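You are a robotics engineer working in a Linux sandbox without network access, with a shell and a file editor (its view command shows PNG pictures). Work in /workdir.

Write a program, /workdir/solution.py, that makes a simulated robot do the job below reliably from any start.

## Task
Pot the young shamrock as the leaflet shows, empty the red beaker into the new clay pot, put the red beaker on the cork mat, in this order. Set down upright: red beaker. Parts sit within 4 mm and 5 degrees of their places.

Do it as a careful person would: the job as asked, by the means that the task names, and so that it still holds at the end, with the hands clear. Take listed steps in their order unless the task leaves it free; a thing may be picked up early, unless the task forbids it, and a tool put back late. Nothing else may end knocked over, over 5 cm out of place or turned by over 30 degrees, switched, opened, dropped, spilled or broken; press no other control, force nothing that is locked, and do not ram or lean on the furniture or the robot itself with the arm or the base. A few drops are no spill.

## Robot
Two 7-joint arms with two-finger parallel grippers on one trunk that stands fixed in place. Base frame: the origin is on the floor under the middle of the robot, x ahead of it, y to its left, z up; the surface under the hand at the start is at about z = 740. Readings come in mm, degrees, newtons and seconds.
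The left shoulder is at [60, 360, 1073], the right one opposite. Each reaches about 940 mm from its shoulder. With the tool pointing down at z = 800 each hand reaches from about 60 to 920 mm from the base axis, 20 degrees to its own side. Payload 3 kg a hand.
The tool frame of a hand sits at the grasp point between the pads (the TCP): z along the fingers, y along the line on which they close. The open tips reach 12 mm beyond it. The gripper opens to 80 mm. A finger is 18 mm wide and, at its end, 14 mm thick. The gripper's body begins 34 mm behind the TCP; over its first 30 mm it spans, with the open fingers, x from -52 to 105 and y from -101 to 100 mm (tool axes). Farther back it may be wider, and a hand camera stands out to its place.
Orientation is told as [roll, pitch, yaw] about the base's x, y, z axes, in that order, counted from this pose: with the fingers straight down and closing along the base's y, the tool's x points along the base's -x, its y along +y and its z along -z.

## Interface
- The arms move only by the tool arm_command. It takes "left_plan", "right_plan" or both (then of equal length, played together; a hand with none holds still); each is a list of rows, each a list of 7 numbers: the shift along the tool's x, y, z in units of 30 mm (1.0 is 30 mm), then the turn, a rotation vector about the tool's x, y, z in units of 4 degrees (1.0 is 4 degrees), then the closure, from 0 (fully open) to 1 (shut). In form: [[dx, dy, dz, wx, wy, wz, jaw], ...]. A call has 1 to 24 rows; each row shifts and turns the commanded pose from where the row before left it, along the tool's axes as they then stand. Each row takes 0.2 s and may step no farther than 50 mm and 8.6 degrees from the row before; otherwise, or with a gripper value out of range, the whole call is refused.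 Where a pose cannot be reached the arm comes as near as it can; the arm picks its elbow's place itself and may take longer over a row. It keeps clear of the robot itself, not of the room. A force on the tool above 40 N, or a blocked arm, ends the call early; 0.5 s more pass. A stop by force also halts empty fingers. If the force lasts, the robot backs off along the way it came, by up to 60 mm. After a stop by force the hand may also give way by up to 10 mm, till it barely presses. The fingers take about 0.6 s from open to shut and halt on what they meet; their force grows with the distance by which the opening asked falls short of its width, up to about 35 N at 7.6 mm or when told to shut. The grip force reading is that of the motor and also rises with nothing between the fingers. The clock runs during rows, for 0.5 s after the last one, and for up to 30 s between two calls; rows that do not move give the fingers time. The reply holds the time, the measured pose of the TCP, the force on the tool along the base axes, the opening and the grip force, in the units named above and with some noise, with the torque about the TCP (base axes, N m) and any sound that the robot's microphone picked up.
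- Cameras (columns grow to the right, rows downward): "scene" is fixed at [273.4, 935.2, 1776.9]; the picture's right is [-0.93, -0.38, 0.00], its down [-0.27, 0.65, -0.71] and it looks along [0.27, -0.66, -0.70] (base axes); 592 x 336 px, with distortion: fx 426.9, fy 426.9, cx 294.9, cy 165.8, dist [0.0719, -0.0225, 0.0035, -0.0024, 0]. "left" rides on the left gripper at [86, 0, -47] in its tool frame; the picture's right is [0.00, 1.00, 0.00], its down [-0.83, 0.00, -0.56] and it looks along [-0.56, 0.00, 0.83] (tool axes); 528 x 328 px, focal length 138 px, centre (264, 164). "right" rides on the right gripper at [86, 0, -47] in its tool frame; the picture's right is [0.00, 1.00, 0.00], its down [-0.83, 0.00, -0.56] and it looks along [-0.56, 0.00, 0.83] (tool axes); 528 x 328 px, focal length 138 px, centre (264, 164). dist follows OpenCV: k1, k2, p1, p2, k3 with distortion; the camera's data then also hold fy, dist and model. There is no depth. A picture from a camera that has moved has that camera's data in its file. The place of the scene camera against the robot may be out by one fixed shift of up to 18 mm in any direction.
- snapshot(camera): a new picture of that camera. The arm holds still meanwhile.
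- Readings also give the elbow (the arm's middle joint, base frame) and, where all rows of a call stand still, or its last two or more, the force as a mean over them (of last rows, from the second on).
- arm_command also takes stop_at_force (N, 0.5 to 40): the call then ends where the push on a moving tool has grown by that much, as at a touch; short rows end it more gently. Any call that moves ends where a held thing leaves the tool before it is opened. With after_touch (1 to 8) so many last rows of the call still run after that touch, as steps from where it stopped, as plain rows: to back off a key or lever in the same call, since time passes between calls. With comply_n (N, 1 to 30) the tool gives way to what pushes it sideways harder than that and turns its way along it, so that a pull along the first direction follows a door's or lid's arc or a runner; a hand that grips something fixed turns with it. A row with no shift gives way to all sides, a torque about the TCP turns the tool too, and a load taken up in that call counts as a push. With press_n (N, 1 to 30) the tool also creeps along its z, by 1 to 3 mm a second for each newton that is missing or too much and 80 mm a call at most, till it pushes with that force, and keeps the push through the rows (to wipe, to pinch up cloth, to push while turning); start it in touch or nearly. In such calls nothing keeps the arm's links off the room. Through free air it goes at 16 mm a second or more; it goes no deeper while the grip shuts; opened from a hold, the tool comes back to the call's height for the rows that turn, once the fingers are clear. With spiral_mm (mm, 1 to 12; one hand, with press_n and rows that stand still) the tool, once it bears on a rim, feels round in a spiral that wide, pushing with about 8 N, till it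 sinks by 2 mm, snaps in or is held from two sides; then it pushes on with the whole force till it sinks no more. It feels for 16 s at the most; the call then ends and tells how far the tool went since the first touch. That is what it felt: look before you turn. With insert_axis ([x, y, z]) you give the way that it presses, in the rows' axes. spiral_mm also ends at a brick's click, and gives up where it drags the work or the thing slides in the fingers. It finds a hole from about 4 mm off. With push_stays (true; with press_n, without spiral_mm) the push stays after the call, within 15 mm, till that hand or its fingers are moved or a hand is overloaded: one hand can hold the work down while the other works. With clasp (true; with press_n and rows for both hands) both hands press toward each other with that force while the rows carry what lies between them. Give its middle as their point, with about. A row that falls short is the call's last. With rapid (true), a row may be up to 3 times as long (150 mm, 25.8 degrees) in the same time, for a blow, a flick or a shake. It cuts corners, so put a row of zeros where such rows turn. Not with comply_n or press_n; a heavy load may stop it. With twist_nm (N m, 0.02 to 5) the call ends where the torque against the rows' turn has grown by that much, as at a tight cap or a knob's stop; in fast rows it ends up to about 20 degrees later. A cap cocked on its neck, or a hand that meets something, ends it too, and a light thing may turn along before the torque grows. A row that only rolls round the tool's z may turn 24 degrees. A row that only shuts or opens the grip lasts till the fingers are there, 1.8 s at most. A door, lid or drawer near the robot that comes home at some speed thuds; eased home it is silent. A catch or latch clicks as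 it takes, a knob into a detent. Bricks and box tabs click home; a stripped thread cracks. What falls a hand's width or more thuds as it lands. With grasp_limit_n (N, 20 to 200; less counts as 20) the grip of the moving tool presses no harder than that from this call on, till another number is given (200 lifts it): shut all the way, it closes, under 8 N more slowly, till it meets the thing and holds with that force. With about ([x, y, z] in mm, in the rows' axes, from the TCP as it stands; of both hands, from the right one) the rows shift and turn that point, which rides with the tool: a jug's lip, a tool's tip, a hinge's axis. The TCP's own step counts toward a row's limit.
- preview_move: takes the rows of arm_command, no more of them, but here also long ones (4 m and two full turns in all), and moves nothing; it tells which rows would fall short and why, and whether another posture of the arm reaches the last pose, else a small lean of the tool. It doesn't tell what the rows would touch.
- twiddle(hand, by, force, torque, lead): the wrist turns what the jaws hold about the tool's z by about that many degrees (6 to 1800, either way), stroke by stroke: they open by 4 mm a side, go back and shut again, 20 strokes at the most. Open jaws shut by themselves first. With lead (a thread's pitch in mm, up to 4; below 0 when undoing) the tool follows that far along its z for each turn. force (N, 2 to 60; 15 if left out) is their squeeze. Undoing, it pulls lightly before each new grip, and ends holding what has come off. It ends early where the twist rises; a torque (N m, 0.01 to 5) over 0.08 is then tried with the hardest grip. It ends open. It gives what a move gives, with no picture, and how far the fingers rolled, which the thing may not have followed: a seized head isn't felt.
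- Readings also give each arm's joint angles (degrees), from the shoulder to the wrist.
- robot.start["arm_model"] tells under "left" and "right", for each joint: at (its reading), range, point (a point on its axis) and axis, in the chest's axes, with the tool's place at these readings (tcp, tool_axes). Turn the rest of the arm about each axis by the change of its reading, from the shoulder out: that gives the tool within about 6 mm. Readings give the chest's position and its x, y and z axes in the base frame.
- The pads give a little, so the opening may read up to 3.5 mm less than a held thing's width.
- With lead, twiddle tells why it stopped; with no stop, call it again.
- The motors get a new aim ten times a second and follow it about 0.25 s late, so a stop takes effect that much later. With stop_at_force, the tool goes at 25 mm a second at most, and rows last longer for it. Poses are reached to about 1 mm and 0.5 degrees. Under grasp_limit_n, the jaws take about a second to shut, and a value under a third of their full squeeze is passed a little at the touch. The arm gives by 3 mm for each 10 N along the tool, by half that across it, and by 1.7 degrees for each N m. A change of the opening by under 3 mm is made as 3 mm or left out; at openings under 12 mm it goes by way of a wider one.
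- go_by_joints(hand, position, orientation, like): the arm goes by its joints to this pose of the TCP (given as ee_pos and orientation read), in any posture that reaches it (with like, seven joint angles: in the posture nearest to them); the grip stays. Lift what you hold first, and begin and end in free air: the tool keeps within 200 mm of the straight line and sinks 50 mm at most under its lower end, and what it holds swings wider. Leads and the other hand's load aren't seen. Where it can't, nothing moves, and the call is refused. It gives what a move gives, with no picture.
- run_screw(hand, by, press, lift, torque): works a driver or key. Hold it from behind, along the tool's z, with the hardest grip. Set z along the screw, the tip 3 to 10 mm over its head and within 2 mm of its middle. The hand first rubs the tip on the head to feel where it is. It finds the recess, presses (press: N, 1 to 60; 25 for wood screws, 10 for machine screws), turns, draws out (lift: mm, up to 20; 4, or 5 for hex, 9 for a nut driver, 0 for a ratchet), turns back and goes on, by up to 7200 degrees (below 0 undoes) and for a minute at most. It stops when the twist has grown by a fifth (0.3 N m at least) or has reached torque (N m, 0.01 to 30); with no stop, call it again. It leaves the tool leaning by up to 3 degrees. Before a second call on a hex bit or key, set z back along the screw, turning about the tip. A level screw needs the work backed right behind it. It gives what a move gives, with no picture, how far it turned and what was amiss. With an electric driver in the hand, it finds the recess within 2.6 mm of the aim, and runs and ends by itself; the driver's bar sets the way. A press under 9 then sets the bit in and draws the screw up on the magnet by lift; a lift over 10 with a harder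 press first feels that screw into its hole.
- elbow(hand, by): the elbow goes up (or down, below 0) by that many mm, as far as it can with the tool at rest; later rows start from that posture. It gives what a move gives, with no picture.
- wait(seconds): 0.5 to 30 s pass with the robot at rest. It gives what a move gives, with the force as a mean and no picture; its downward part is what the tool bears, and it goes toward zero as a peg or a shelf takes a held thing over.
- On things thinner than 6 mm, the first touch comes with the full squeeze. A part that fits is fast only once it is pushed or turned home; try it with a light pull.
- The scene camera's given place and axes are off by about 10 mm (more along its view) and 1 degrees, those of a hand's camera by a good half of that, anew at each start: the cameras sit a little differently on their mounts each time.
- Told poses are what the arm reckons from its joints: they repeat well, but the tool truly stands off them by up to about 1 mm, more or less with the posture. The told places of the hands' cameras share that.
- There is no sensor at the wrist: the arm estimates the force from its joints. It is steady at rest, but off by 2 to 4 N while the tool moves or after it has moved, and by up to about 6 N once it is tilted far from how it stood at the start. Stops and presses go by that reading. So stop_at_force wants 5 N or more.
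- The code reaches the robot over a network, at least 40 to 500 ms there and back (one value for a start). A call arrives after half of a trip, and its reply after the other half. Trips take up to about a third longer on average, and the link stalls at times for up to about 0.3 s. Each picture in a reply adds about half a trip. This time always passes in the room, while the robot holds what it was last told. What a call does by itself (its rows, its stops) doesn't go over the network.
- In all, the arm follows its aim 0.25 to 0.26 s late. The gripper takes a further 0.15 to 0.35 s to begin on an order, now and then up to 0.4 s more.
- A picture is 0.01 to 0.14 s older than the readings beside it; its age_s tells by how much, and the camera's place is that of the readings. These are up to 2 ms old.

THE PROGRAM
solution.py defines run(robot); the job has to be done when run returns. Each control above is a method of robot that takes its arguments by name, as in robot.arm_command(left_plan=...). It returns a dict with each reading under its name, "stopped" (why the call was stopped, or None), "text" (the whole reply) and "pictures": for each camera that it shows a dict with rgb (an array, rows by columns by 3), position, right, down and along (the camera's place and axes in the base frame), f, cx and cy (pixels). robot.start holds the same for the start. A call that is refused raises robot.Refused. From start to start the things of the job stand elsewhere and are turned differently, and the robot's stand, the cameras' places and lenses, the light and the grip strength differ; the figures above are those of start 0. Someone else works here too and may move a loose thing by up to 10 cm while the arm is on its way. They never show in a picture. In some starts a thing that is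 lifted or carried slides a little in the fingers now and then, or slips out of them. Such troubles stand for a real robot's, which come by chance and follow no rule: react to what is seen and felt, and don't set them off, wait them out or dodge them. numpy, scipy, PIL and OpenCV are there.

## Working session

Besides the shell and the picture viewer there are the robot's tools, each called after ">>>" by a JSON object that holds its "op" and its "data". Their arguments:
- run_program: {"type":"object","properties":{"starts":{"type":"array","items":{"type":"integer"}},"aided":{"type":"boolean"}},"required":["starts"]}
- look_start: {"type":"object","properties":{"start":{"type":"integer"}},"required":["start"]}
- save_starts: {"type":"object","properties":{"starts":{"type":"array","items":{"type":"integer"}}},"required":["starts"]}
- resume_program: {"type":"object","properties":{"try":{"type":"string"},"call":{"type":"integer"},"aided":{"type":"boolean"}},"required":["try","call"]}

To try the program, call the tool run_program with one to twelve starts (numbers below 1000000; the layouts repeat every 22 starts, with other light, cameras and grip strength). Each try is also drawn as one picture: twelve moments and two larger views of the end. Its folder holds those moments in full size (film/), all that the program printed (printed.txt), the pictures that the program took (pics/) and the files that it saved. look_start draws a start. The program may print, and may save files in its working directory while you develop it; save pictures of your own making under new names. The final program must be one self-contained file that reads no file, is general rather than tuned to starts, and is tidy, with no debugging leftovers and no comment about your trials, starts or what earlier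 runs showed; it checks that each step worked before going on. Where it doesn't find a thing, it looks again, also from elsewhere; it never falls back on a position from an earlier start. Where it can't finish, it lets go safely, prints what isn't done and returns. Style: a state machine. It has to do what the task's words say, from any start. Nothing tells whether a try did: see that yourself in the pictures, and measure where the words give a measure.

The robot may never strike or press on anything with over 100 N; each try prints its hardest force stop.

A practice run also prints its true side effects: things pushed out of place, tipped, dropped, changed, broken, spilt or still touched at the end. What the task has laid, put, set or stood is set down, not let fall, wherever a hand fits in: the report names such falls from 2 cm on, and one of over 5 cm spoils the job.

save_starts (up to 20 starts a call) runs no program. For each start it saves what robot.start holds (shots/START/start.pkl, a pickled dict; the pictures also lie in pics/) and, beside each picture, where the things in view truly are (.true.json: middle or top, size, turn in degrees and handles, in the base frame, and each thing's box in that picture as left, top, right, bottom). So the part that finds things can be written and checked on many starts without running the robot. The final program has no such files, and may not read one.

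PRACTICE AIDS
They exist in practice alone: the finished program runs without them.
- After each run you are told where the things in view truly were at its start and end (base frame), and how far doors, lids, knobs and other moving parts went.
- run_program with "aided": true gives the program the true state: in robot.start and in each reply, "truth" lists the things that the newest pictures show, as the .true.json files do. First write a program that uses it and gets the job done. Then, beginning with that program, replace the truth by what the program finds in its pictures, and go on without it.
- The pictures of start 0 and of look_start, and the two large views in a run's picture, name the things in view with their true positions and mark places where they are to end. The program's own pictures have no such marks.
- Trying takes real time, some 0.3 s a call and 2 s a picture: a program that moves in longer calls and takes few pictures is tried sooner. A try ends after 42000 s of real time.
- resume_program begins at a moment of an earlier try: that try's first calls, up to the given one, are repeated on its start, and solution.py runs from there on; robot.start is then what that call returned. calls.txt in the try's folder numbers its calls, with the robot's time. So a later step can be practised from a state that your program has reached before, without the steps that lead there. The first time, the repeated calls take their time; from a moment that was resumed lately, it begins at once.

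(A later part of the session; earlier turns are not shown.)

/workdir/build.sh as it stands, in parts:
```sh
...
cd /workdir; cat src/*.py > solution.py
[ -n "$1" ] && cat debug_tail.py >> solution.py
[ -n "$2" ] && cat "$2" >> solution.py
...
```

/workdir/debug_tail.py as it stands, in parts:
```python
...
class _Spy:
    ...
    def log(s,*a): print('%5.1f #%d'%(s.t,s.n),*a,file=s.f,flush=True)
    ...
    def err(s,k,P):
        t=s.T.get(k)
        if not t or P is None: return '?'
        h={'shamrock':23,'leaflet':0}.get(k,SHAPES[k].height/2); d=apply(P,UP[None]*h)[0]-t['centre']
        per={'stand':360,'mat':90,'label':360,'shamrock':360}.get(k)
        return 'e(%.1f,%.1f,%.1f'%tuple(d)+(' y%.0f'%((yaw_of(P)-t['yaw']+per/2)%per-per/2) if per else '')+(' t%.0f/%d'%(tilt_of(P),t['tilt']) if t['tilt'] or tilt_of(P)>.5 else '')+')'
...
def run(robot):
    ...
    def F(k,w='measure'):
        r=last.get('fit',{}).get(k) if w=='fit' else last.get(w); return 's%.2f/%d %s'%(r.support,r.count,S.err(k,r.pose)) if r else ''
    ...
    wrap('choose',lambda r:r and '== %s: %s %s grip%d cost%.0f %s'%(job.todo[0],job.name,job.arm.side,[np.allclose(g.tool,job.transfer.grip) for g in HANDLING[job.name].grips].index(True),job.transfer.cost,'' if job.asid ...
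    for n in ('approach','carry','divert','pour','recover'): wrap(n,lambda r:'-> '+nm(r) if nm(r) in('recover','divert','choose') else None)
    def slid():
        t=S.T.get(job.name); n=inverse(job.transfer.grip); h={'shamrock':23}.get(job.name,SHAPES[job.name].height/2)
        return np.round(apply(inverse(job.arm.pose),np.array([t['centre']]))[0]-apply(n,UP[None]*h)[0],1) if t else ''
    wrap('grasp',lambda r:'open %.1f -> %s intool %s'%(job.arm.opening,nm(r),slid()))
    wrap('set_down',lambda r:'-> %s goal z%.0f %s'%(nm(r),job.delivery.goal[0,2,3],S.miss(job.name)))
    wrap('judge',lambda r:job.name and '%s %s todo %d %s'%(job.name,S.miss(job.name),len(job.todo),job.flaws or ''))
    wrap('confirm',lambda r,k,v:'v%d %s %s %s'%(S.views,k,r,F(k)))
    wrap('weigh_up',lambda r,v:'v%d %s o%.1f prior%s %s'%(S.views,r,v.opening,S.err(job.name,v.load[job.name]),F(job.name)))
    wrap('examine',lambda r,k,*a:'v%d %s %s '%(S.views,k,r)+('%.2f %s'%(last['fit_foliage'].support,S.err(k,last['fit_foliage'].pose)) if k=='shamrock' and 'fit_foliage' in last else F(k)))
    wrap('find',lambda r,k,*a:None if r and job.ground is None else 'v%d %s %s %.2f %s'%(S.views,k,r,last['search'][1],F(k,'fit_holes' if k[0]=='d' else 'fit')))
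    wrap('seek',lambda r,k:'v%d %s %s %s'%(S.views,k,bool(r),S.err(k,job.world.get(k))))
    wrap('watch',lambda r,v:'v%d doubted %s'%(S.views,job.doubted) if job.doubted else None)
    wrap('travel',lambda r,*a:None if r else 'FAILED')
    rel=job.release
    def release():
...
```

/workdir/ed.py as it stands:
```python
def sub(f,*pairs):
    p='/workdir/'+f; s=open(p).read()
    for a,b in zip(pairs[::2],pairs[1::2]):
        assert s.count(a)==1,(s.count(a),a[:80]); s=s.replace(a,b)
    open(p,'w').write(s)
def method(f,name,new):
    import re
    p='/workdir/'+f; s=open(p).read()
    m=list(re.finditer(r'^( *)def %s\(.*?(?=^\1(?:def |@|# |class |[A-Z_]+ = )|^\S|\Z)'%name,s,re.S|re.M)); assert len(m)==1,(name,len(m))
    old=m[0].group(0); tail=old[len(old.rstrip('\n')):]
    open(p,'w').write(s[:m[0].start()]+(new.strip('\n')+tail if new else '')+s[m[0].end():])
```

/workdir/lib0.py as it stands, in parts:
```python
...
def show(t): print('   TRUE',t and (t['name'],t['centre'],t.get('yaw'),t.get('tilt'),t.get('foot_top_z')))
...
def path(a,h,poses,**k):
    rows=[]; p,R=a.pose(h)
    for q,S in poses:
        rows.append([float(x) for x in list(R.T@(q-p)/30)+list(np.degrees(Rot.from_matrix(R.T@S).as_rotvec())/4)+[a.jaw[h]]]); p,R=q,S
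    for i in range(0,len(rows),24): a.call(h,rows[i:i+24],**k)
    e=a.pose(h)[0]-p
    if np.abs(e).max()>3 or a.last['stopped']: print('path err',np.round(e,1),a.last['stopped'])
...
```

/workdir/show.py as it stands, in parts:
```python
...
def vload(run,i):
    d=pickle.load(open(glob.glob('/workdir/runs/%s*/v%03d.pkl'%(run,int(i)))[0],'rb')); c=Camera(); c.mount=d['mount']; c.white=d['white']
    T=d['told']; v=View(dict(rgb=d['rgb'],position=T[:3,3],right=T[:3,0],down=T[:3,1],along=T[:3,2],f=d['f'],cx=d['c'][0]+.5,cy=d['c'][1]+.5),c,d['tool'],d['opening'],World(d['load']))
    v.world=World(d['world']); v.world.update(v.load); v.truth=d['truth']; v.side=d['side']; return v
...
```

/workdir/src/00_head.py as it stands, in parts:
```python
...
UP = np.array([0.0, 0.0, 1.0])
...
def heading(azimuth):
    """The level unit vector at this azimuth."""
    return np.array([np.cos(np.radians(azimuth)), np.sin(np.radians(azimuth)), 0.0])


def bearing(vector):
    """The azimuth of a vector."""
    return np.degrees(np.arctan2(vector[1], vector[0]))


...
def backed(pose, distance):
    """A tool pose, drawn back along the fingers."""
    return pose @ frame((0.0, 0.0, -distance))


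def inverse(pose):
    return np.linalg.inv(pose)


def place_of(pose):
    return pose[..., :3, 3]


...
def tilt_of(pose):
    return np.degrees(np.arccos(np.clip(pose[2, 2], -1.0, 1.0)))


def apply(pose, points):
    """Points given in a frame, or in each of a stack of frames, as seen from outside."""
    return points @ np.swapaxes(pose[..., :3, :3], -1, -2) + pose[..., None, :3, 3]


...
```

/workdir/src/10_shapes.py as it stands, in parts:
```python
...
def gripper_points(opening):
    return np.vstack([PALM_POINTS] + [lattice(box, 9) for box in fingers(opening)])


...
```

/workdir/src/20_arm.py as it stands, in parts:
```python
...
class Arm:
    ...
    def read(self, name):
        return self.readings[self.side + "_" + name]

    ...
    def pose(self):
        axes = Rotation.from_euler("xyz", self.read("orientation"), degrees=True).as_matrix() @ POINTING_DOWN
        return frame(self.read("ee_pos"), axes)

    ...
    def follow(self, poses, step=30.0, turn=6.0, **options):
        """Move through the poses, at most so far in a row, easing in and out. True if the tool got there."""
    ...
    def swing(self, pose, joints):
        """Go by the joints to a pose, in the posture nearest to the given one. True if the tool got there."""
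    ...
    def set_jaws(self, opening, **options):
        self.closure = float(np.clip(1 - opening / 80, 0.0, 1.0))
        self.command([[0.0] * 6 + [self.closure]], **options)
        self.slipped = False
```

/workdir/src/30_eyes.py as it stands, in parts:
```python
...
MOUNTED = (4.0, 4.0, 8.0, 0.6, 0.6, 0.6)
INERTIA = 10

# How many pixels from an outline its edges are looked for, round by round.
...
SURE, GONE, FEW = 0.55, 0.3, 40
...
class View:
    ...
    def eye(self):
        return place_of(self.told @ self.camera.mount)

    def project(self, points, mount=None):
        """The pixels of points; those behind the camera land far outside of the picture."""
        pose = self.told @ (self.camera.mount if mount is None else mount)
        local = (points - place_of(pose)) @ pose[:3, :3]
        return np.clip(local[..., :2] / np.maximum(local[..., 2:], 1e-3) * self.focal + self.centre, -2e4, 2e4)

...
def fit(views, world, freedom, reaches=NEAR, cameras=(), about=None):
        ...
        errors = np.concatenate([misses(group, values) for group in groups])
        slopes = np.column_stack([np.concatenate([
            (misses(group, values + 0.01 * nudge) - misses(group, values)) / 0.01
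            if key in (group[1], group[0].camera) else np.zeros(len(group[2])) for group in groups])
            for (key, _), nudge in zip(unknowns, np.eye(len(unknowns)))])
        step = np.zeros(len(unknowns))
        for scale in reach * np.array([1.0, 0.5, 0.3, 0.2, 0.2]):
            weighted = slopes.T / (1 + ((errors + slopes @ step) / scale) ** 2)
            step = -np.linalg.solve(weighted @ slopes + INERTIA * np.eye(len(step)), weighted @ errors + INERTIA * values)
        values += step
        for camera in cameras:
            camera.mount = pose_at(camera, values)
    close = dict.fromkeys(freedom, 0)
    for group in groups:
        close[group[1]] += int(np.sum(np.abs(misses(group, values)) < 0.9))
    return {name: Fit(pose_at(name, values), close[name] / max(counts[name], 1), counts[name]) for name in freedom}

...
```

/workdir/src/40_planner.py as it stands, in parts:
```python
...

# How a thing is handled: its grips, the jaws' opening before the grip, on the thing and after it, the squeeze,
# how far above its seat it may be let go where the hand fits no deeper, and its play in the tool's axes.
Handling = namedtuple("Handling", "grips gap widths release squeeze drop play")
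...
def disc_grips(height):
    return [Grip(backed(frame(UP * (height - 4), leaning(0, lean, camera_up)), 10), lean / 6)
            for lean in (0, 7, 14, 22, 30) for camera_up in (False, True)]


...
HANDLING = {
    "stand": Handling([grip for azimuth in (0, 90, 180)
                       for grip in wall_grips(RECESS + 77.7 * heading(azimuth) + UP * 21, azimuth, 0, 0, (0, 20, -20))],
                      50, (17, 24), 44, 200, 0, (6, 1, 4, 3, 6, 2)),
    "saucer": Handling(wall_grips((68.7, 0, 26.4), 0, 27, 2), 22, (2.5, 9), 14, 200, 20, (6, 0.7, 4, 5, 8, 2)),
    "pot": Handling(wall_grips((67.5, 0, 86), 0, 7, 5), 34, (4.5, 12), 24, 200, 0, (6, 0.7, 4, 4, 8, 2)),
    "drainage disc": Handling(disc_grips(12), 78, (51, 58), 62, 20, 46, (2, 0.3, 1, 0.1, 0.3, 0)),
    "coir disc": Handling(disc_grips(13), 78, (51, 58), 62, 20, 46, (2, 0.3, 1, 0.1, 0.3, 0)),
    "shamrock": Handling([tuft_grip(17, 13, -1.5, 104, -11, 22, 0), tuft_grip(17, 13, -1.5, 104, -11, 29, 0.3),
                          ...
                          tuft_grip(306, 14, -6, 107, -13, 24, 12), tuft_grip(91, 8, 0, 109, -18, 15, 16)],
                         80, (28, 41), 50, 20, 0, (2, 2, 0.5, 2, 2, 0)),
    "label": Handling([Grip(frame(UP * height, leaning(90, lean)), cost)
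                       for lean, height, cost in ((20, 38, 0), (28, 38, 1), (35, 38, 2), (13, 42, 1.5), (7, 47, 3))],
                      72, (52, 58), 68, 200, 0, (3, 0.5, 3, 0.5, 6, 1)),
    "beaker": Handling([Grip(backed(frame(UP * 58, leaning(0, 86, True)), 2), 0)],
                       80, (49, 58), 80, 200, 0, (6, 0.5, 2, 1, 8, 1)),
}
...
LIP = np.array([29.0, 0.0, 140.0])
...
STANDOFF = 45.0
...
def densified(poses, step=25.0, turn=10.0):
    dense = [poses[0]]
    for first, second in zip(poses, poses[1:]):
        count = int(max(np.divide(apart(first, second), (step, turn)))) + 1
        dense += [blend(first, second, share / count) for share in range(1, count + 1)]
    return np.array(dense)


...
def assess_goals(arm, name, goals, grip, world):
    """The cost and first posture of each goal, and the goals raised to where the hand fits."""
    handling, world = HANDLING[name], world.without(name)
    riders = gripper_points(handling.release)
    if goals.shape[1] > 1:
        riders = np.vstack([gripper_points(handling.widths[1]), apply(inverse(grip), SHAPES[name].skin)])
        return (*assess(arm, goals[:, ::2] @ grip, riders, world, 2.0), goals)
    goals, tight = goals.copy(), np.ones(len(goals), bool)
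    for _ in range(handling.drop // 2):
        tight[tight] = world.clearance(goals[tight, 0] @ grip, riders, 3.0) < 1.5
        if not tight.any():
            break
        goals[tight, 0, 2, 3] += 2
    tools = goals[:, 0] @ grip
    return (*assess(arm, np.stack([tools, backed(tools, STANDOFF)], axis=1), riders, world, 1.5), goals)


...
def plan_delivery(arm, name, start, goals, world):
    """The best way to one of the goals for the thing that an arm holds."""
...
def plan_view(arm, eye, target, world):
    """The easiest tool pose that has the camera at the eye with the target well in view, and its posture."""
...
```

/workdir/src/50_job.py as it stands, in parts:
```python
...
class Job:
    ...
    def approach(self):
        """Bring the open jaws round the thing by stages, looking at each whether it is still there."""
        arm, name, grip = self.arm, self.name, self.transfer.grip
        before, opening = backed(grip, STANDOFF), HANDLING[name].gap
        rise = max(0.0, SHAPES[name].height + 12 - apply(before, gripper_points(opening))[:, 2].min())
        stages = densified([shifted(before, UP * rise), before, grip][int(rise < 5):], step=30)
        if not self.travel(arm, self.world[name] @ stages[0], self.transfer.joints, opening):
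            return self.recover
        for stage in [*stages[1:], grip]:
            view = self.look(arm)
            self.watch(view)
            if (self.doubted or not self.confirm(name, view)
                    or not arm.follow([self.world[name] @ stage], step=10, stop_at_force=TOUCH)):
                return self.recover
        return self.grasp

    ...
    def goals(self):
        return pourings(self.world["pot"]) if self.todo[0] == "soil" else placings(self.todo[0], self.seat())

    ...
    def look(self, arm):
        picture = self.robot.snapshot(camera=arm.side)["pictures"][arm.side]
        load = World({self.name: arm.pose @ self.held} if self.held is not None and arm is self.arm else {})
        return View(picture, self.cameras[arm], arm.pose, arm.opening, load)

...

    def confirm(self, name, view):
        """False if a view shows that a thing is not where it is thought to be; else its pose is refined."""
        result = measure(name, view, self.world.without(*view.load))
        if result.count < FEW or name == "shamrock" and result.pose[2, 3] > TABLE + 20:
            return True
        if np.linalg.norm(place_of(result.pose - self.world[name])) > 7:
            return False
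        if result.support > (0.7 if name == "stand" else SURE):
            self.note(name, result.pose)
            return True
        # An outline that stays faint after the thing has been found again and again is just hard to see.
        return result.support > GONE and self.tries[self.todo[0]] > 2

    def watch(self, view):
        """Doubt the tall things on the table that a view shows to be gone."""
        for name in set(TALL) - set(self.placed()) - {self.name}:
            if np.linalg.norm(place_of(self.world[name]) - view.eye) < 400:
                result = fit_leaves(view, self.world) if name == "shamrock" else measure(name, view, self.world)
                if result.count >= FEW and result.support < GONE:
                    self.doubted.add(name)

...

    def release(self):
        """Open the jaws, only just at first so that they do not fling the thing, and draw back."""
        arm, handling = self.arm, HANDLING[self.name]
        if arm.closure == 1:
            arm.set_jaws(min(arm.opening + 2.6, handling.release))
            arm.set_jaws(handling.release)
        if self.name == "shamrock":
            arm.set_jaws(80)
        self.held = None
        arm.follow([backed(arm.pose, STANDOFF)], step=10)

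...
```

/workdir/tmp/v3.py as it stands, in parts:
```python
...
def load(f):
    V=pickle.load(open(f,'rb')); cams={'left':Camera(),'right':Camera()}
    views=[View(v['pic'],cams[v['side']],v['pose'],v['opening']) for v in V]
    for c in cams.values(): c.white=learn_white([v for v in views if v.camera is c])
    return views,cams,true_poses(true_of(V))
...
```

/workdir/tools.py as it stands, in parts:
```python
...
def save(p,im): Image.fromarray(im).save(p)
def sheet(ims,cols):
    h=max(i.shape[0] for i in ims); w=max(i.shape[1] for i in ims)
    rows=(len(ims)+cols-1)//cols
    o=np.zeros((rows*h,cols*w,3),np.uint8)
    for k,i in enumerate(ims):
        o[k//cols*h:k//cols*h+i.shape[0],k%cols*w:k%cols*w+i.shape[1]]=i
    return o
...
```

```bash
cd /workdir; grep -h -E "beaker" runs/044_start[0167]/log.txt | grep -E "confirm|weigh|examine" | cut -c7-110 | head -60
```

```text
#193 confirm v57 beaker True s0.99/141 e(0.4,-0.3,-0.1) 
#195 confirm v58 beaker True s0.98/157 e(0.2,-0.2,-0.1) 
#197 confirm v59 beaker True s0.97/179 e(0.1,-0.3,-0.1) 
#199 confirm v60 beaker True s0.88/208 e(0.2,-0.1,-0.1) 
#201 confirm v61 beaker True s0.84/250 e(0.0,-0.5,-0.1) 
#203 confirm v62 beaker True s0.74/250 e(-0.8,-0.8,-0.1) 
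#205 confirm v63 beaker True s0.78/250 e(-0.6,-0.8,-0.1) 
#207 confirm v64 beaker True s0.58/154 e(-0.1,-0.5,-0.1) 
#242 examine v73 beaker True s0.79/91 e(1.5,-1.1,-1.1) 
#196 confirm v54 beaker True s0.96/143 e(-0.8,0.3,-0.1) 
#198 confirm v55 beaker True s0.99/165 e(-0.8,0.1,-0.1) 
#200 confirm v56 beaker True s0.99/185 e(-0.1,0.3,-0.1) 
#202 confirm v57 beaker True s0.94/219 e(-0.8,0.0,-0.1) 
#204 confirm v58 beaker True s0.76/250 e(-0.9,0.2,-0.1) 
#206 confirm v59 beaker True s0.72/250 e(-0.9,0.1,-0.1) 
#208 confirm v60 beaker True s0.65/250 e(-1.1,-0.1,-0.1) 
#210 confirm v61 beaker False s0.40/131 e(-0.9,0.3,-0.1) 
#218 confirm v63 beaker True s0.97/144 e(-0.3,0.3,-0.1) 
#220 confirm v64 beaker True s0.99/163 e(-0.6,0.5,-0.1) 
#222 confirm v65 beaker True s1.00/187 e(-0.6,0.3,-0.1) 
#224 confirm v66 beaker True s0.92/219 e(-0.6,0.1,-0.1) 
#226 confirm v67 beaker True s0.79/250 e(-0.9,0.1,-0.1) 
#228 confirm v68 beaker True s0.80/250 e(-1.2,0.2,-0.1) 
#230 confirm v69 beaker True s0.69/250 e(-1.0,-0.0,-0.1) 
#232 confirm v70 beaker True s0.55/145 e(-0.9,0.2,-0.1) 
#267 examine v79 beaker True s0.78/94 e(-0.2,-0.9,-1.1) 
#208 confirm v58 beaker True s0.98/140 e(0.4,0.5,-0.1) 
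#210 confirm v59 beaker True s0.99/160 e(0.3,0.7,-0.1) 
#212 confirm v60 beaker True s0.75/182 e(0.3,0.7,-0.1) 
#214 confirm v61 beaker True s0.77/213 e(-0.0,0.7,-0.1) 
#216 confirm v62 beaker True s0.81/250 e(-0.1,0.7,-0.1) 
#218 confirm v63 beaker True s0.74/250 e(-0.1,1.0,-0.1) 
#220 confirm v64 beaker True s0.65/250 e(-0.0,1.1,-0.1) 
#222 confirm v65 beaker False s0.40/153 e(0.2,1.0,-0.1) 
#230 confirm v67 beaker True s0.99/140 e(0.5,0.5,-0.1) 
#232 confirm v68 beaker True s0.94/160 e(0.4,0.7,-0.1) 
#234 confirm v69 beaker True s0.78/183 e(0.5,0.6,-0.1) 
#236 confirm v70 beaker True s0.76/213 e(0.0,0.8,-0.1) 
#238 confirm v71 beaker True s0.78/250 e(-0.0,0.4,-0.1) 
#240 confirm v72 beaker True s0.72/250 e(-0.3,0.8,-0.1) 
#242 confirm v73 beaker True s0.65/250 e(0.0,0.7,-0.1) 
#244 confirm v74 beaker False s0.42/160 e(0.3,1.3,-0.1) 
#252 confirm v76 beaker True s0.99/141 e(0.7,0.7,-0.1) 
#254 confirm v77 beaker True s0.97/160 e(0.3,0.6,-0.1) 
#256 confirm v78 beaker True s0.87/184 e(0.4,0.6,-0.1) 
#258 confirm v79 beaker True s0.80/212 e(0.2,0.7,-0.1) 
#260 confirm v80 beaker True s0.79/250 e(-0.2,0.6,-0.1) 
#262 confirm v81 beaker True s0.74/250 e(-0.3,0.8,-0.1) 
#264 confirm v82 beaker True s0.66/250 e(-0.2,0.9,-0.1) 
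#266 confirm v83 beaker True s0.40/151 e(0.1,1.2,-0.1) 
#303 examine v93 beaker True s0.88/92 e(0.1,0.4,-1.1) 
#200 confirm v54 beaker True s0.99/144 e(-0.2,0.5,-0.1) 
#202 confirm v55 beaker True s0.99/160 e(-0.6,0.9,-0.1) 
#204 confirm v56 beaker True s0.93/184 e(-0.7,0.7,-0.1) 
#206 confirm v57 beaker True s1.00/215 e(-0.8,0.8,-0.1) 
#208 confirm v58 beaker True s0.93/250 e(-0.9,0.9,-0.1) 
#210 confirm v59 beaker True s0.82/250 e(-1.1,1.0,-0.1) 
#212 confirm v60 beaker True s0.89/250 e(-0.9,0.8,-0.1) 
#214 confirm v61 beaker True s0.58/143 e(-1.0,0.7,-0.1) 
#249 examine v70 beaker True s0.85/92 e(0.3,-0.5,-1.1) 
```

```bash
cd /workdir; python3 show.py k=1 cols=3 044_start6 64:beak 65:beak 84:beak 85: 86: 87:; grep -E "^ *[0-9.]+ #2[6-9]" runs/044_start6/log.txt | cut -c1-130
```

```text
 52.8 #26 examine v11 shamrock True 0.96 e(0.9,-0.3,0.0 y-1) 
 52.8 #26 survey sauce(-0.3,-0.5,0.1) pote(-0.5,0.1,-0.3) beake(0.3,-1.6,-0.1) stane(-0.1,-1.0,0.1 y-0) mate(0.3,-1.6,-0.5 y-0) sh
 52.8 #26 choose == saucer: stand right grip3 cost4 ASIDE [ 777. -129.  740.] (1s cpu)
 56.6 #28 confirm v12 stand True s1.00/214 e(0.0,-1.4,0.1 y-0) 
421.8 #260 confirm v80 beaker True s0.79/250 e(-0.2,0.6,-0.1) 
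423.7 #262 confirm v81 beaker True s0.74/250 e(-0.3,0.8,-0.1) 
425.4 #264 confirm v82 beaker True s0.66/250 e(-0.2,0.9,-0.1) 
427.1 #266 confirm v83 beaker True s0.40/151 e(0.1,1.2,-0.1) 
431.4 #270 weigh_up v84 True o54.4 priore(-0.2,0.7,0.1) s0.89/136 e(0.4,1.1,2.3) 
431.4 #270 grasp open 54.4 -> carry intool [ 0.2  0.5 -0.3] 
435.4 #272 weigh_up v85 True o54.4 priore(0.0,0.8,2.5 t0/1) s0.95/135 e(-0.1,0.8,2.5 t1/1) 
438.7 #274 seek v86 stand True e(0.6,0.6,0.1 y-0) 
442.8 #276 weigh_up v87 True o54.1 priore(-1.0,0.4,3.6 t0/1) s0.92/167 e(0.2,1.7,2.2 t1/1) 
442.8 #276 confirm v87 pot True s1.00/23 e(0.8,1.3,-0.8) 
473.9 #285 weigh_up v88 True o54.1 priore(0.2,1.1,2.6 t0/1) s0.94/168 e(0.1,1.1,2.6 t0/1) 
477.9 #287 weigh_up v89 True o54.1 priore(0.5,1.1,1.5) s0.90/167 e(0.6,1.2,1.6) 
481.1 #289 seek v90 mat True e(0.6,-0.2,-0.5 y-0) 
484.9 #291 weigh_up v91 True o53.4 priore(-0.4,0.3,-2.1 t0/2) s0.85/98 e(-0.4,0.8,-2.4 t3/2) 
484.9 #291 confirm v91 mat True s0.00/0 e(0.6,-0.2,-0.5 y-0) 
486.4 #293 weigh_up v92 True o53.4 priore(-1.0,0.5,-2.2) s0.87/99 e(-1.0,0.7,-1.8) 
486.4 #293 confirm v92 mat True s0.00/0 e(0.6,-0.2,-0.5 y-0) 
494.2 #298 set_down -> check goal z745 TRUEMISS (2.0,-1.0) z746 tilt0 
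```

View /workdir/tmp/a.png

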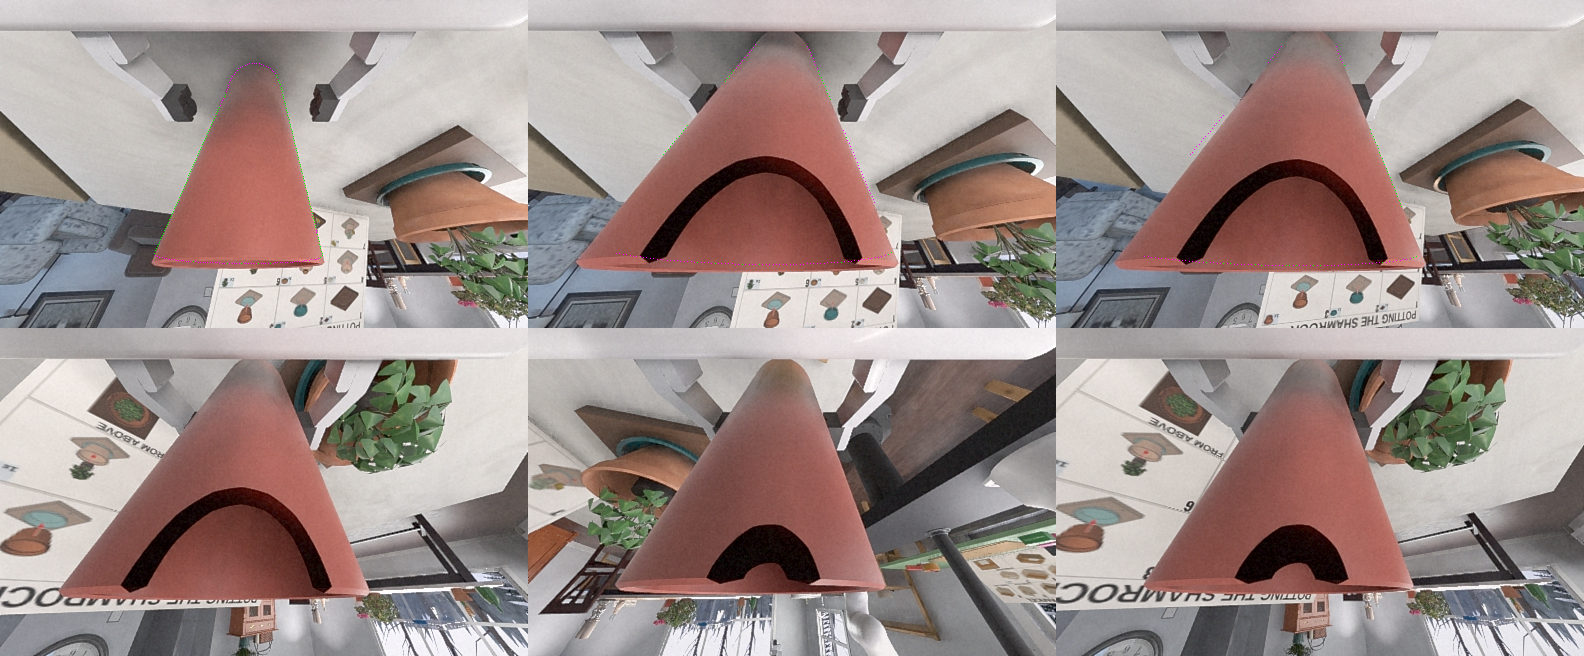

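```bash
cd /workdir; ls runs/044_start6/film; cat runs/044_start6/printed.txt | tail -5; python3 show.py k=2 cols=2 044_start6 88: 90: 93: 89:
```

```text
00_0s.png
01_27s.png
02_65s.png
03_82s.png
04_106s.png
05_137s.png
06_179s.png
07_223s.png
08_278s.png
09_330s.png
10_410s.png
11_505s.png
```

View /workdir/tmp/a.png

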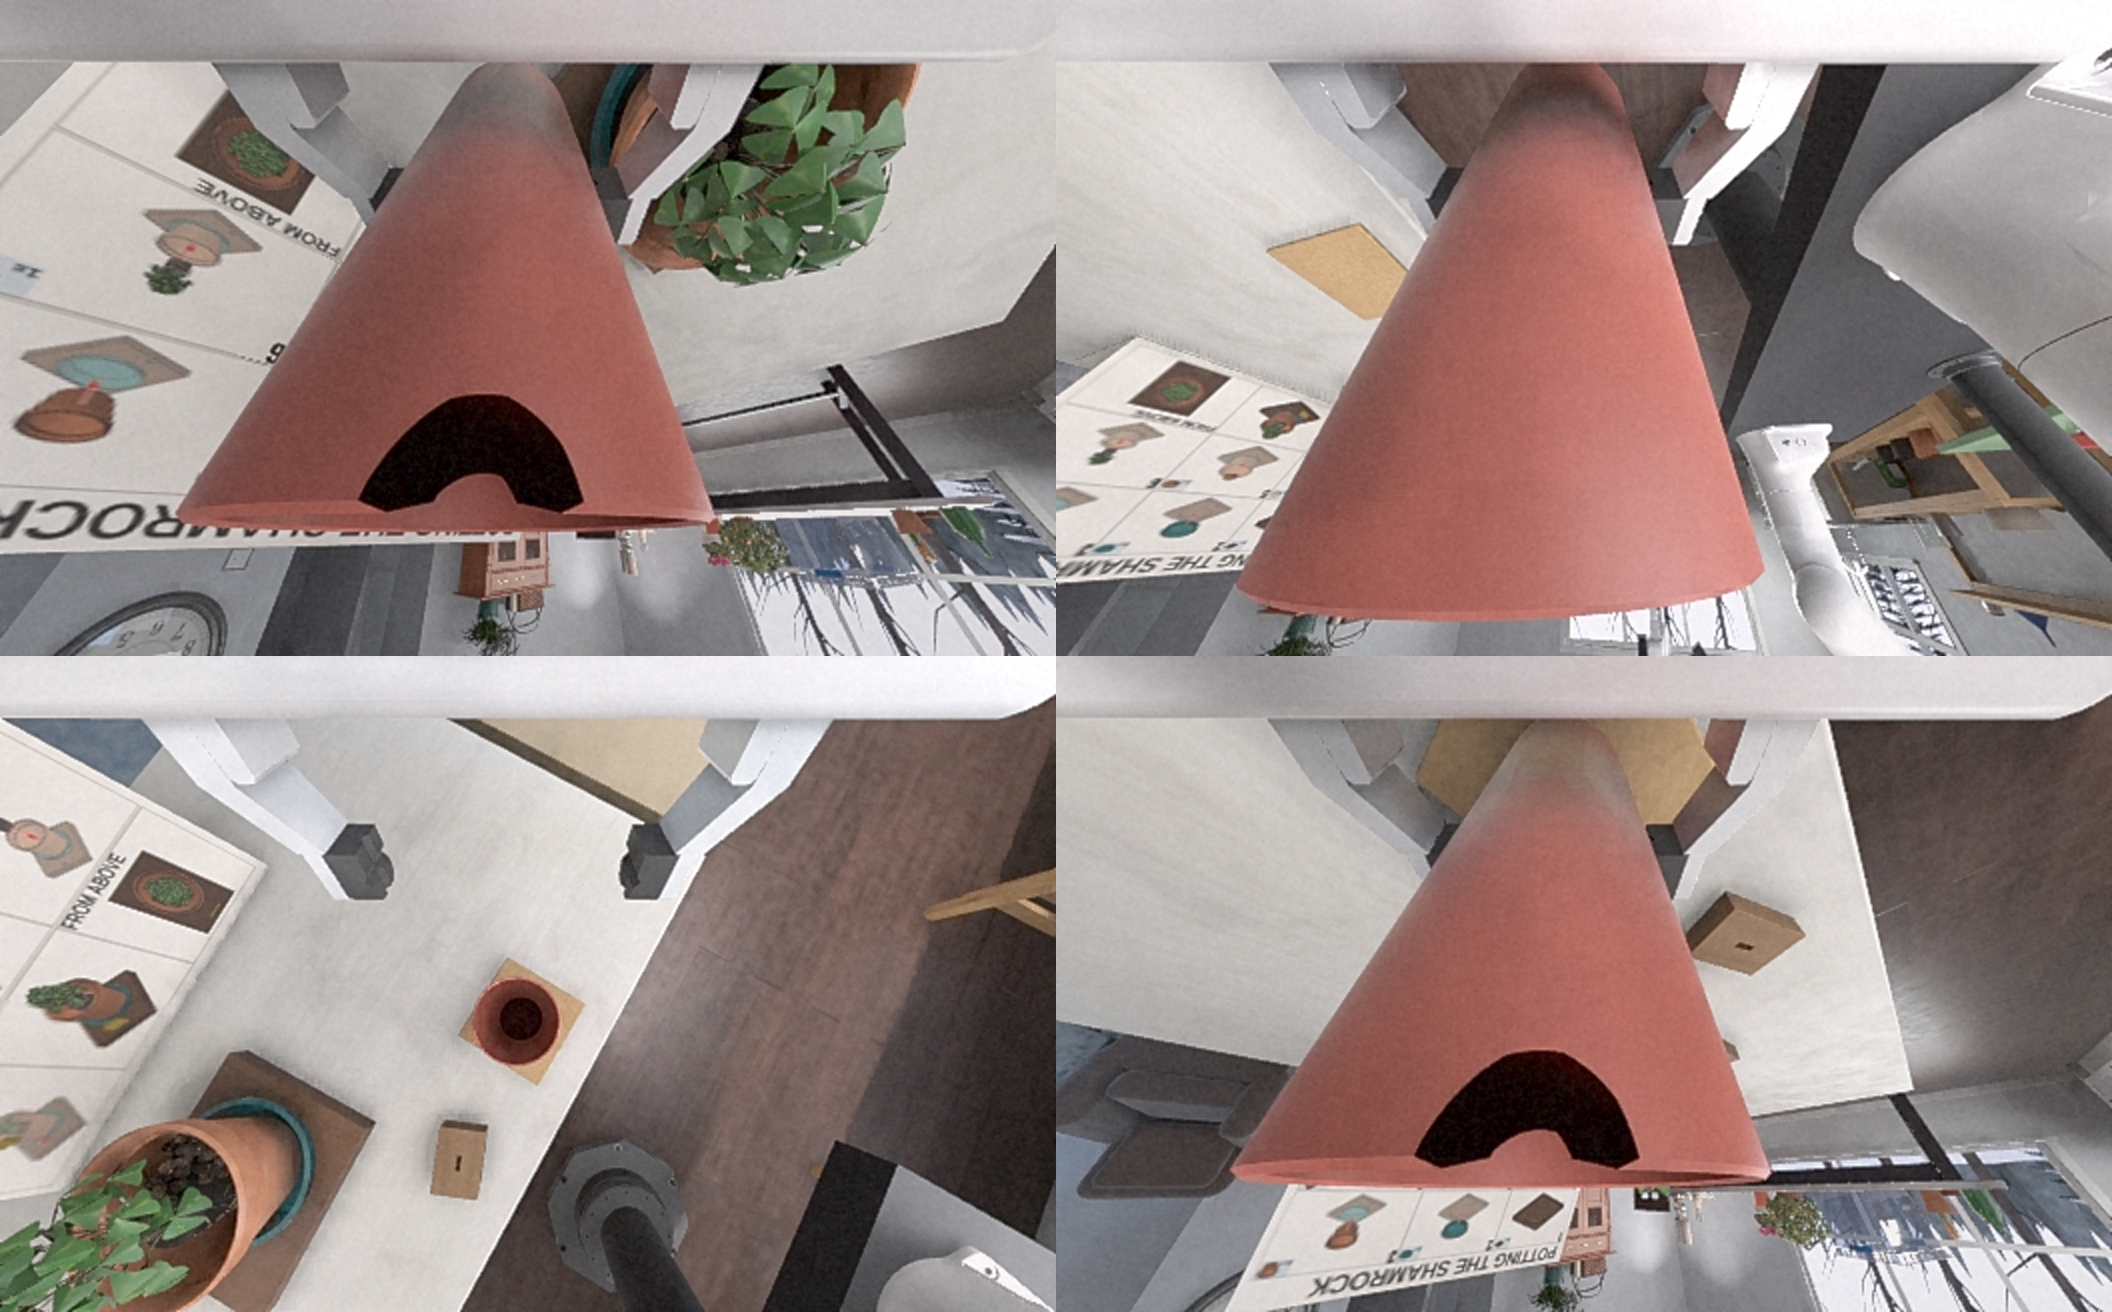

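```bash
cd /workdir; python3 -c "
from PIL import Image
im=Image.open('runs/044_start6/film.png'); print(im.size); w,h=im.size
im.crop((0,int(h*.55),w,h)).save('tmp/a.png')"
```

```text
(1280, 1000)
```

View /workdir/tmp/a.png

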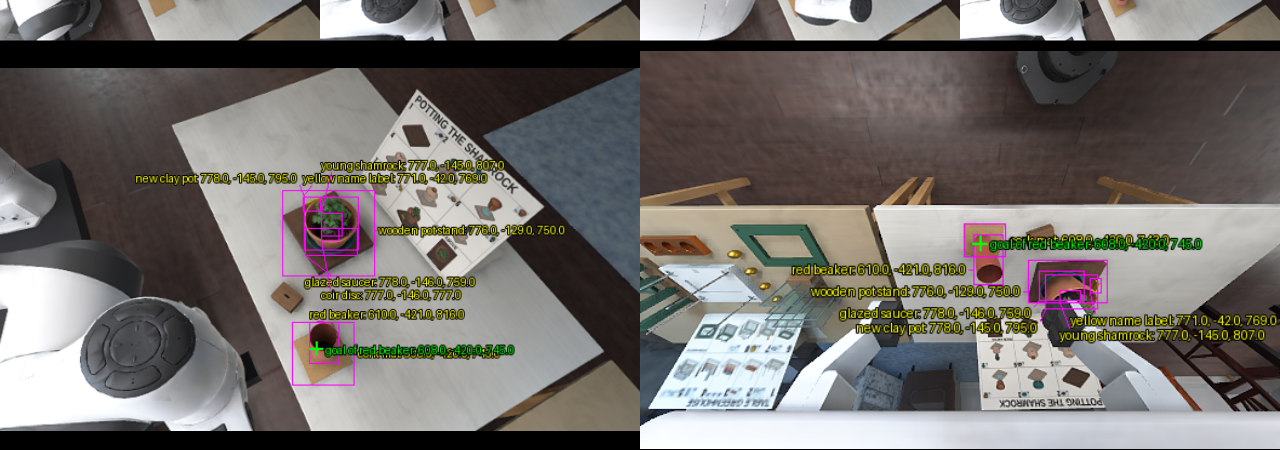

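```bash
cd /workdir; python3 - <<'E'
import pickle
for i in (87,88,93):
    d=pickle.load(open('runs/044_start6/v%03d.pkl'%i,'rb'))
    print(d['side'],d['truth']['beaker'],'\n',d['truth']['pot'])
E
grep -n -E "^ *(27[0-9]|28[0-6])" runs/044_start6/calls.txt | cut -c1-150; ls runs/044_start6 | grep -v "^v" | tr '\n' ' '; ls runs/032*/ | tr '\n' ' '; grep -i -E "spil|gram" -r runs/032*/*.txt | head -5 | cut -c1-300
```

```text
right {'name': 'red beaker', 'centre': [851.0, -250.0, 928.0], 'size': [60.0, 58.0, 140.0], 'yaw': 133.0, 'tilt': 1, 'foot_top_z': [858.0, 999.0]} 
 {'name': 'new clay pot', 'centre': [778.0, -145.0, 795.0], 'size': [142.0, 142.0, 86.0], 'yaw': -76.0, 'tilt': 0, 'foot_top_z': [752.0, 838.0]}
right {'name': 'red beaker', 'centre': [851.0, -252.0, 929.0], 'size': [60.0, 58.0, 140.0], 'yaw': 132.0, 'tilt': 1, 'foot_top_z': [859.0, 1000.0]} 
 {'name': 'new clay pot', 'centre': [778.0, -145.0, 795.0], 'size': [142.0, 142.0, 86.0], 'yaw': -76.0, 'tilt': 0, 'foot_top_z': [752.0, 838.0]}
right {'name': 'red beaker', 'centre': [610.0, -421.0, 816.0], 'size': [60.0, 58.0, 140.0], 'yaw': 174.0, 'tilt': 0, 'foot_top_z': [746.0, 886.0]} 
 {'name': 'new clay pot', 'centre': [778.0, -145.0, 795.0], 'size': [142.0, 142.0, 86.0], 'yaw': -76.0, 'tilt': 0, 'foot_top_z': [752.0, 838.0]}
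270:270 431.5 s snapshot
271:271 435.4 s arm_command
272:272 435.4 s snapshot
273:273 438.7 s arm_command
274:274 438.8 s snapshot
275:275 442.8 s arm_command
276:276 442.9 s snapshot
277:277 444.3 s arm_command
278:278 449.5 s arm_command
279:279 454.4 s arm_command
280:280 459.4 s arm_command
281:281 464.4 s arm_command
282:282 465.9 s wait
283:283 469.9 s arm_command
284:284 473.9 s arm_command
285:285 473.9 s snapshot
286:286 477.9 s arm_command
calls.txt film film.png log.txt pics printed.txt solution.py b.pkl calls.txt film film.png l0.pkl l114.pkl l118.pkl l122.pkl l126.pkl l130.pkl l134.pkl l138.pkl l144.pkl l150.pkl lend.pkl p1.pkl pics printed.txt r130.pkl r138.pkl r150.pkl solution.py 
```

```bash
cd /workdir; python3 - <<'E'
from ed import *
sub('src/30_eyes.py','INERTIA = 10\n','','+ INERTIA * np.eye(len(step)), weighted @ errors + INERTIA * values)','+ 10 * np.eye(len(step)), weighted @ errors + 10 * values)')
sub('src/40_planner.py',
'''# How a thing is handled: its grips, the jaws' opening before the grip, on the thing and after it, the squeeze,
# how far above its seat it may be let go where the hand fits no deeper, and its play in the tool's axes.''',
'''# How a thing is handled: its grips, the jaws' opening before the grip, on the thing and by stages after it, the
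# squeeze, how far above its seat it may be let go where the hand fits no deeper, and its play in the tool's axes.''',
'50, (17, 24), 44, 200','50, (17, 24), (44,), 200','(2.5, 9), 14, 200, 20','(2.5, 9), (18,), 200, 20','(4.5, 12), 24, 200','(4.5, 12), (24,), 200',
'disc_grips(12), 78, (51, 58), 62,','disc_grips(12), 78, (51, 58), (57, 62),','disc_grips(13), 78, (51, 58), 62,','disc_grips(13), 78, (51, 58), (57, 62),',
'80, (28, 41), 50, 20','80, (28, 41), (44, 80), 20','(52, 58), 68, 200','(52, 58), (68,), 200','(49, 58), 80, 200','(49, 58), (80,), 200',
'gripper_points(handling.release)','gripper_points(handling.release[-1])')
method('src/50_job.py','release','''
    def release(self):
        """Open the jaws and draw back."""
        for opening in HANDLING[self.name].release if self.arm.closure == 1 else ():
            self.arm.set_jaws(opening)
        self.held = None
        self.arm.follow([backed(self.arm.pose, STANDOFF)], step=10)
''')
sub('src/50_job.py','''        for stage in [*stages[1:], grip]:
            view = self.look(arm)
            self.watch(view)
            if (self.doubted or not self.confirm(name, view)
''','''        for stage in [*stages[1:], grip]:
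            view = self.look(arm)
            self.watch(view)
            if (self.doubted or not self.confirm(name, view, faint=stage is grip)
''','def confirm(self, name, view):','def confirm(self, name, view, faint=False):',
'return result.support > GONE and self.tries[self.todo[0]] > 2','return result.support > GONE and (faint or self.tries[self.todo[0]] > 2)')
sub('debug_tail.py',"lambda r,k,v:'v%d %s %s %s'%(S.views,k,r,F(k)))","lambda r,k,v:'v%d %s %s %s'%(S.views,k,r,F(k))) ")
E
python3 mkresume.py 044_start6 87 soil > /tmp/st6.py; python3 - <<'E' >> /tmp/st6.py
import pickle,numpy as np
d=pickle.load(open('/workdir/runs/044_start6/v087.pkl','rb')); print('HELD=%r'%(np.linalg.inv(d['tool'])@d['load']['beaker']).tolist())
E
cat > /tmp/x_pour.py <<'E'
def HOOK(job,S):
    job.name='beaker'; job.held=np.array(HELD); job.arm.closure=1.0; arm=job.arm; other=[a for a in job.arms if a is not arm][0]
    def go():
        start=arm.pose@job.held; job.delivery=plan_delivery(arm,'beaker',start,job.goals(),job.world); arm.follow(job.delivery.path@inverse(job.held))
        pot=place_of(job.world['pot']); lip=apply(job.delivery.goal[5],LIP[None])[0]; az=bearing(lip-pot); S.log('lip az',az,'tool az',bearing(place_of(job.delivery.goal[5]@inverse(job.held))-pot),place_of(arm.pose))
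        for a in (az+120,az-120,az+150,az-150,az+180):
            ch=plan_view(other,pot+heading(a)*150+UP*230,pot+UP*80+heading(az)*30,job.world)
            if ch: break
        S.log('view az',a); other.swing(*ch)
        tools=job.delivery.goal@inverse(job.held); arm.follow(tools[:4],step=15,turn=4); job.look(other)
        for t in densified(tools[4:],turn=SEG): arm.follow([t],step=5,turn=1); job.look(other); S.log('tilt',tilt_of(arm.pose@job.held).round(),S.T['beaker']['tilt'],np.round(apply(arm.pose@job.held,LIP[None])[0]-pot),S.err('beaker',arm.pose@job.held),arm.read('contact_force'))
        arm.follow(tools[::-1],step=15,turn=5); job.look(other); job.todo=[]
    job.survey=go
SEG=7
E
cat /tmp/st6.py /tmp/x_pour.py > /tmp/t.py; ./build.sh debug /tmp/t.py
```

```text
1621 solution.py
```

>>> {"op": "resume_program", "data": {"try": "044_start6", "call": 276, "aided": true}}

```text
start 6: the program ran to its end; ended at 494 s after 29 calls; force stops 0; side effects: rp beaker tipped; rp beaker is still touched; picture: runs/049_start6/film.png
truly, at the start (base frame, mm): wooden pot stand middle [777.0, -128.0, 750.0], turned 170.0 degrees; yellow name label middle [591.0, -256.0, 769.0], turned -67.0 degrees; glazed saucer middle [579.0, 125.0, 753.0], turned 49.0 degrees; new clay pot middle [823.0, 127.0, 783.0], turned -66.0 degrees; drainage disc middle [587.0, -81.0, 746.0], turned -30.0 degrees; coir disc middle [802.0, 365.0, 747.0], turned -135.0 degrees; young shamrock middle [851.0, -303.0, 763.0], turned -164.0 degrees; red beaker middle [774.0, -474.0, 810.0], turned 117.0 degrees; cork mat top [608.0, -420.0, 745.0], turned -1.0 degrees; cork mat middle [608.0, -420.0, 743.0], turned -1.0 degrees; little label block middle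 [591.0, -256.0, 750.0], turned -67.0 degrees
truly, at the end (base frame, mm): wooden pot stand middle [776.0, -129.0, 750.0], turned -177.0 degrees; yellow name label middle [771.0, -41.0, 769.0], turned -177.0 degrees; glazed saucer middle [778.0, -146.0, 759.0], turned 26.0 degrees; new clay pot middle [778.0, -145.0, 795.0], turned -76.0 degrees; drainage disc middle [776.0, -146.0, 765.0], turned -53.0 degrees; coir disc middle [777.0, -146.0, 777.0], turned 108.0 degrees; young shamrock middle [777.0, -144.0, 807.0], turned -136.0 degrees; red beaker middle [415.0, -480.0, 1116.0], turned -90.0 degrees; cork mat top [608.0, -420.0, 745.0], turned -1.0 degrees; cork mat middle [608.0, -420.0, 743.0], turned -1.0 degrees
truly, parts that move: fifth young leaf tuft turns from -45 (shut) to 60 (open) degrees: 0 at the start, -33.1 to 0 on the way, -0.6 at the end; fourth young leaf tuft turns from -45 (shut) to 60 (open) degrees: 0 at the start, 0 to 0 on the way, -0 at the end; first young leaf tuft turns from -45 (shut) to 60 (open) degrees: 0 at the start, -1.2 to 0 on the way, -0.6 at the end; third young leaf tuft turns from -45 (shut) to 60 (open) degrees: 0 at the start, 0 to 0 on the way, -0 at the end; second young leaf tuft turns from -45 (shut) to 60 (open) degrees: 0 at the start, -17.6 to 1.1 on the way, 0.5 at the end
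```

```bash
cd /workdir; cut -c7-130 runs/049_start6/log.txt; python3 show.py k=1 cols=3 049_start6 1: 3: 4: 5: 6: 7: 8: 9: 10: 2>&1 | tail -1; ls runs/049_start6/v*| wc -l
```

```text
#1 lip az -26.02585896737293 tool az -52.20476568517177 [ 850.3 -252.7  917.1]
#1 view az 123.97414103262707
#6 tilt 100.0 100 [ 47. -26. 133.] e(-2.2,1.1,-0.3 t100/100) [-0.2, 2.1, -0.1]
#8 tilt 105.0 105 [ 44. -24. 132.] e(-2.8,1.0,0.0 t105/105) [-1.8, 3.1, -1.1]
#10 tilt 111.0 110 [ 42. -22. 130.] e(-2.5,1.3,0.0 t111/110) [-0.3, 0.3, 0.2]
#12 tilt 116.0 116 [ 41. -20. 130.] e(-2.0,1.1,-0.7 t116/116) [0.6, 3.3, -0.9]
#14 tilt 122.0 122 [ 39. -17. 134.] e(-1.7,1.1,-0.2 t122/122) [0.0, 3.9, 1.0]
#16 tilt 128.0 128 [ 37. -16. 138.] e(-2.0,0.3,-0.5 t128/128) [0.0, 4.1, 1.6]
#18 tilt 134.0 134 [ 35. -16. 140.] e(-1.8,0.9,-1.2 t134/134) [-1.8, 3.1, 2.5]
#20 tilt 140.0 140 [ 34. -14. 145.] e(-1.8,-0.0,-0.9 t140/140) [-0.3, 2.0, 0.9]
#22 tilt 146.0 146 [ 33. -13. 146.] e(-1.5,0.6,-1.2 t146/146) [0.5, 4.1, 2.1]
#29 END todo [] [] sauc (-1.1,1.1) z746 tilt0 pot (-1.2,0.1) z752 tilt0 drai (0.9,1.0) z759 tilt0 coir (-0.1,1.0) z771 tilt0
11
```

```bash
cd /workdir; cat > /tmp/cr.py <<'E'
exec(open('/workdir/show.py').read().split("if __name__")[0])
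ims=[]; run=sys.argv[1]; k=3; w=int(sys.argv[2])
for i in sys.argv[3:]:
    v=vload(run,i); c=np.clip(v.project(place_of(v.world['pot'])[None]+UP*80)[0],w,(528-w,328-w)).astype(int)
    ims.append(cv2.resize(np.clip((v.rgb/255)**.65*255,0,255).astype(np.uint8)[c[1]-w:c[1]+w,c[0]-w:c[0]+w][::-1,::-1],(330,330),interpolation=cv2.INTER_CUBIC))
save('/workdir/tmp/a.png',sheet(ims,min(4,len(ims))))
E
python3 /tmp/cr.py 049_start6 75 2 4 5 6 7 8 10 11
```

```text
(no output)
```

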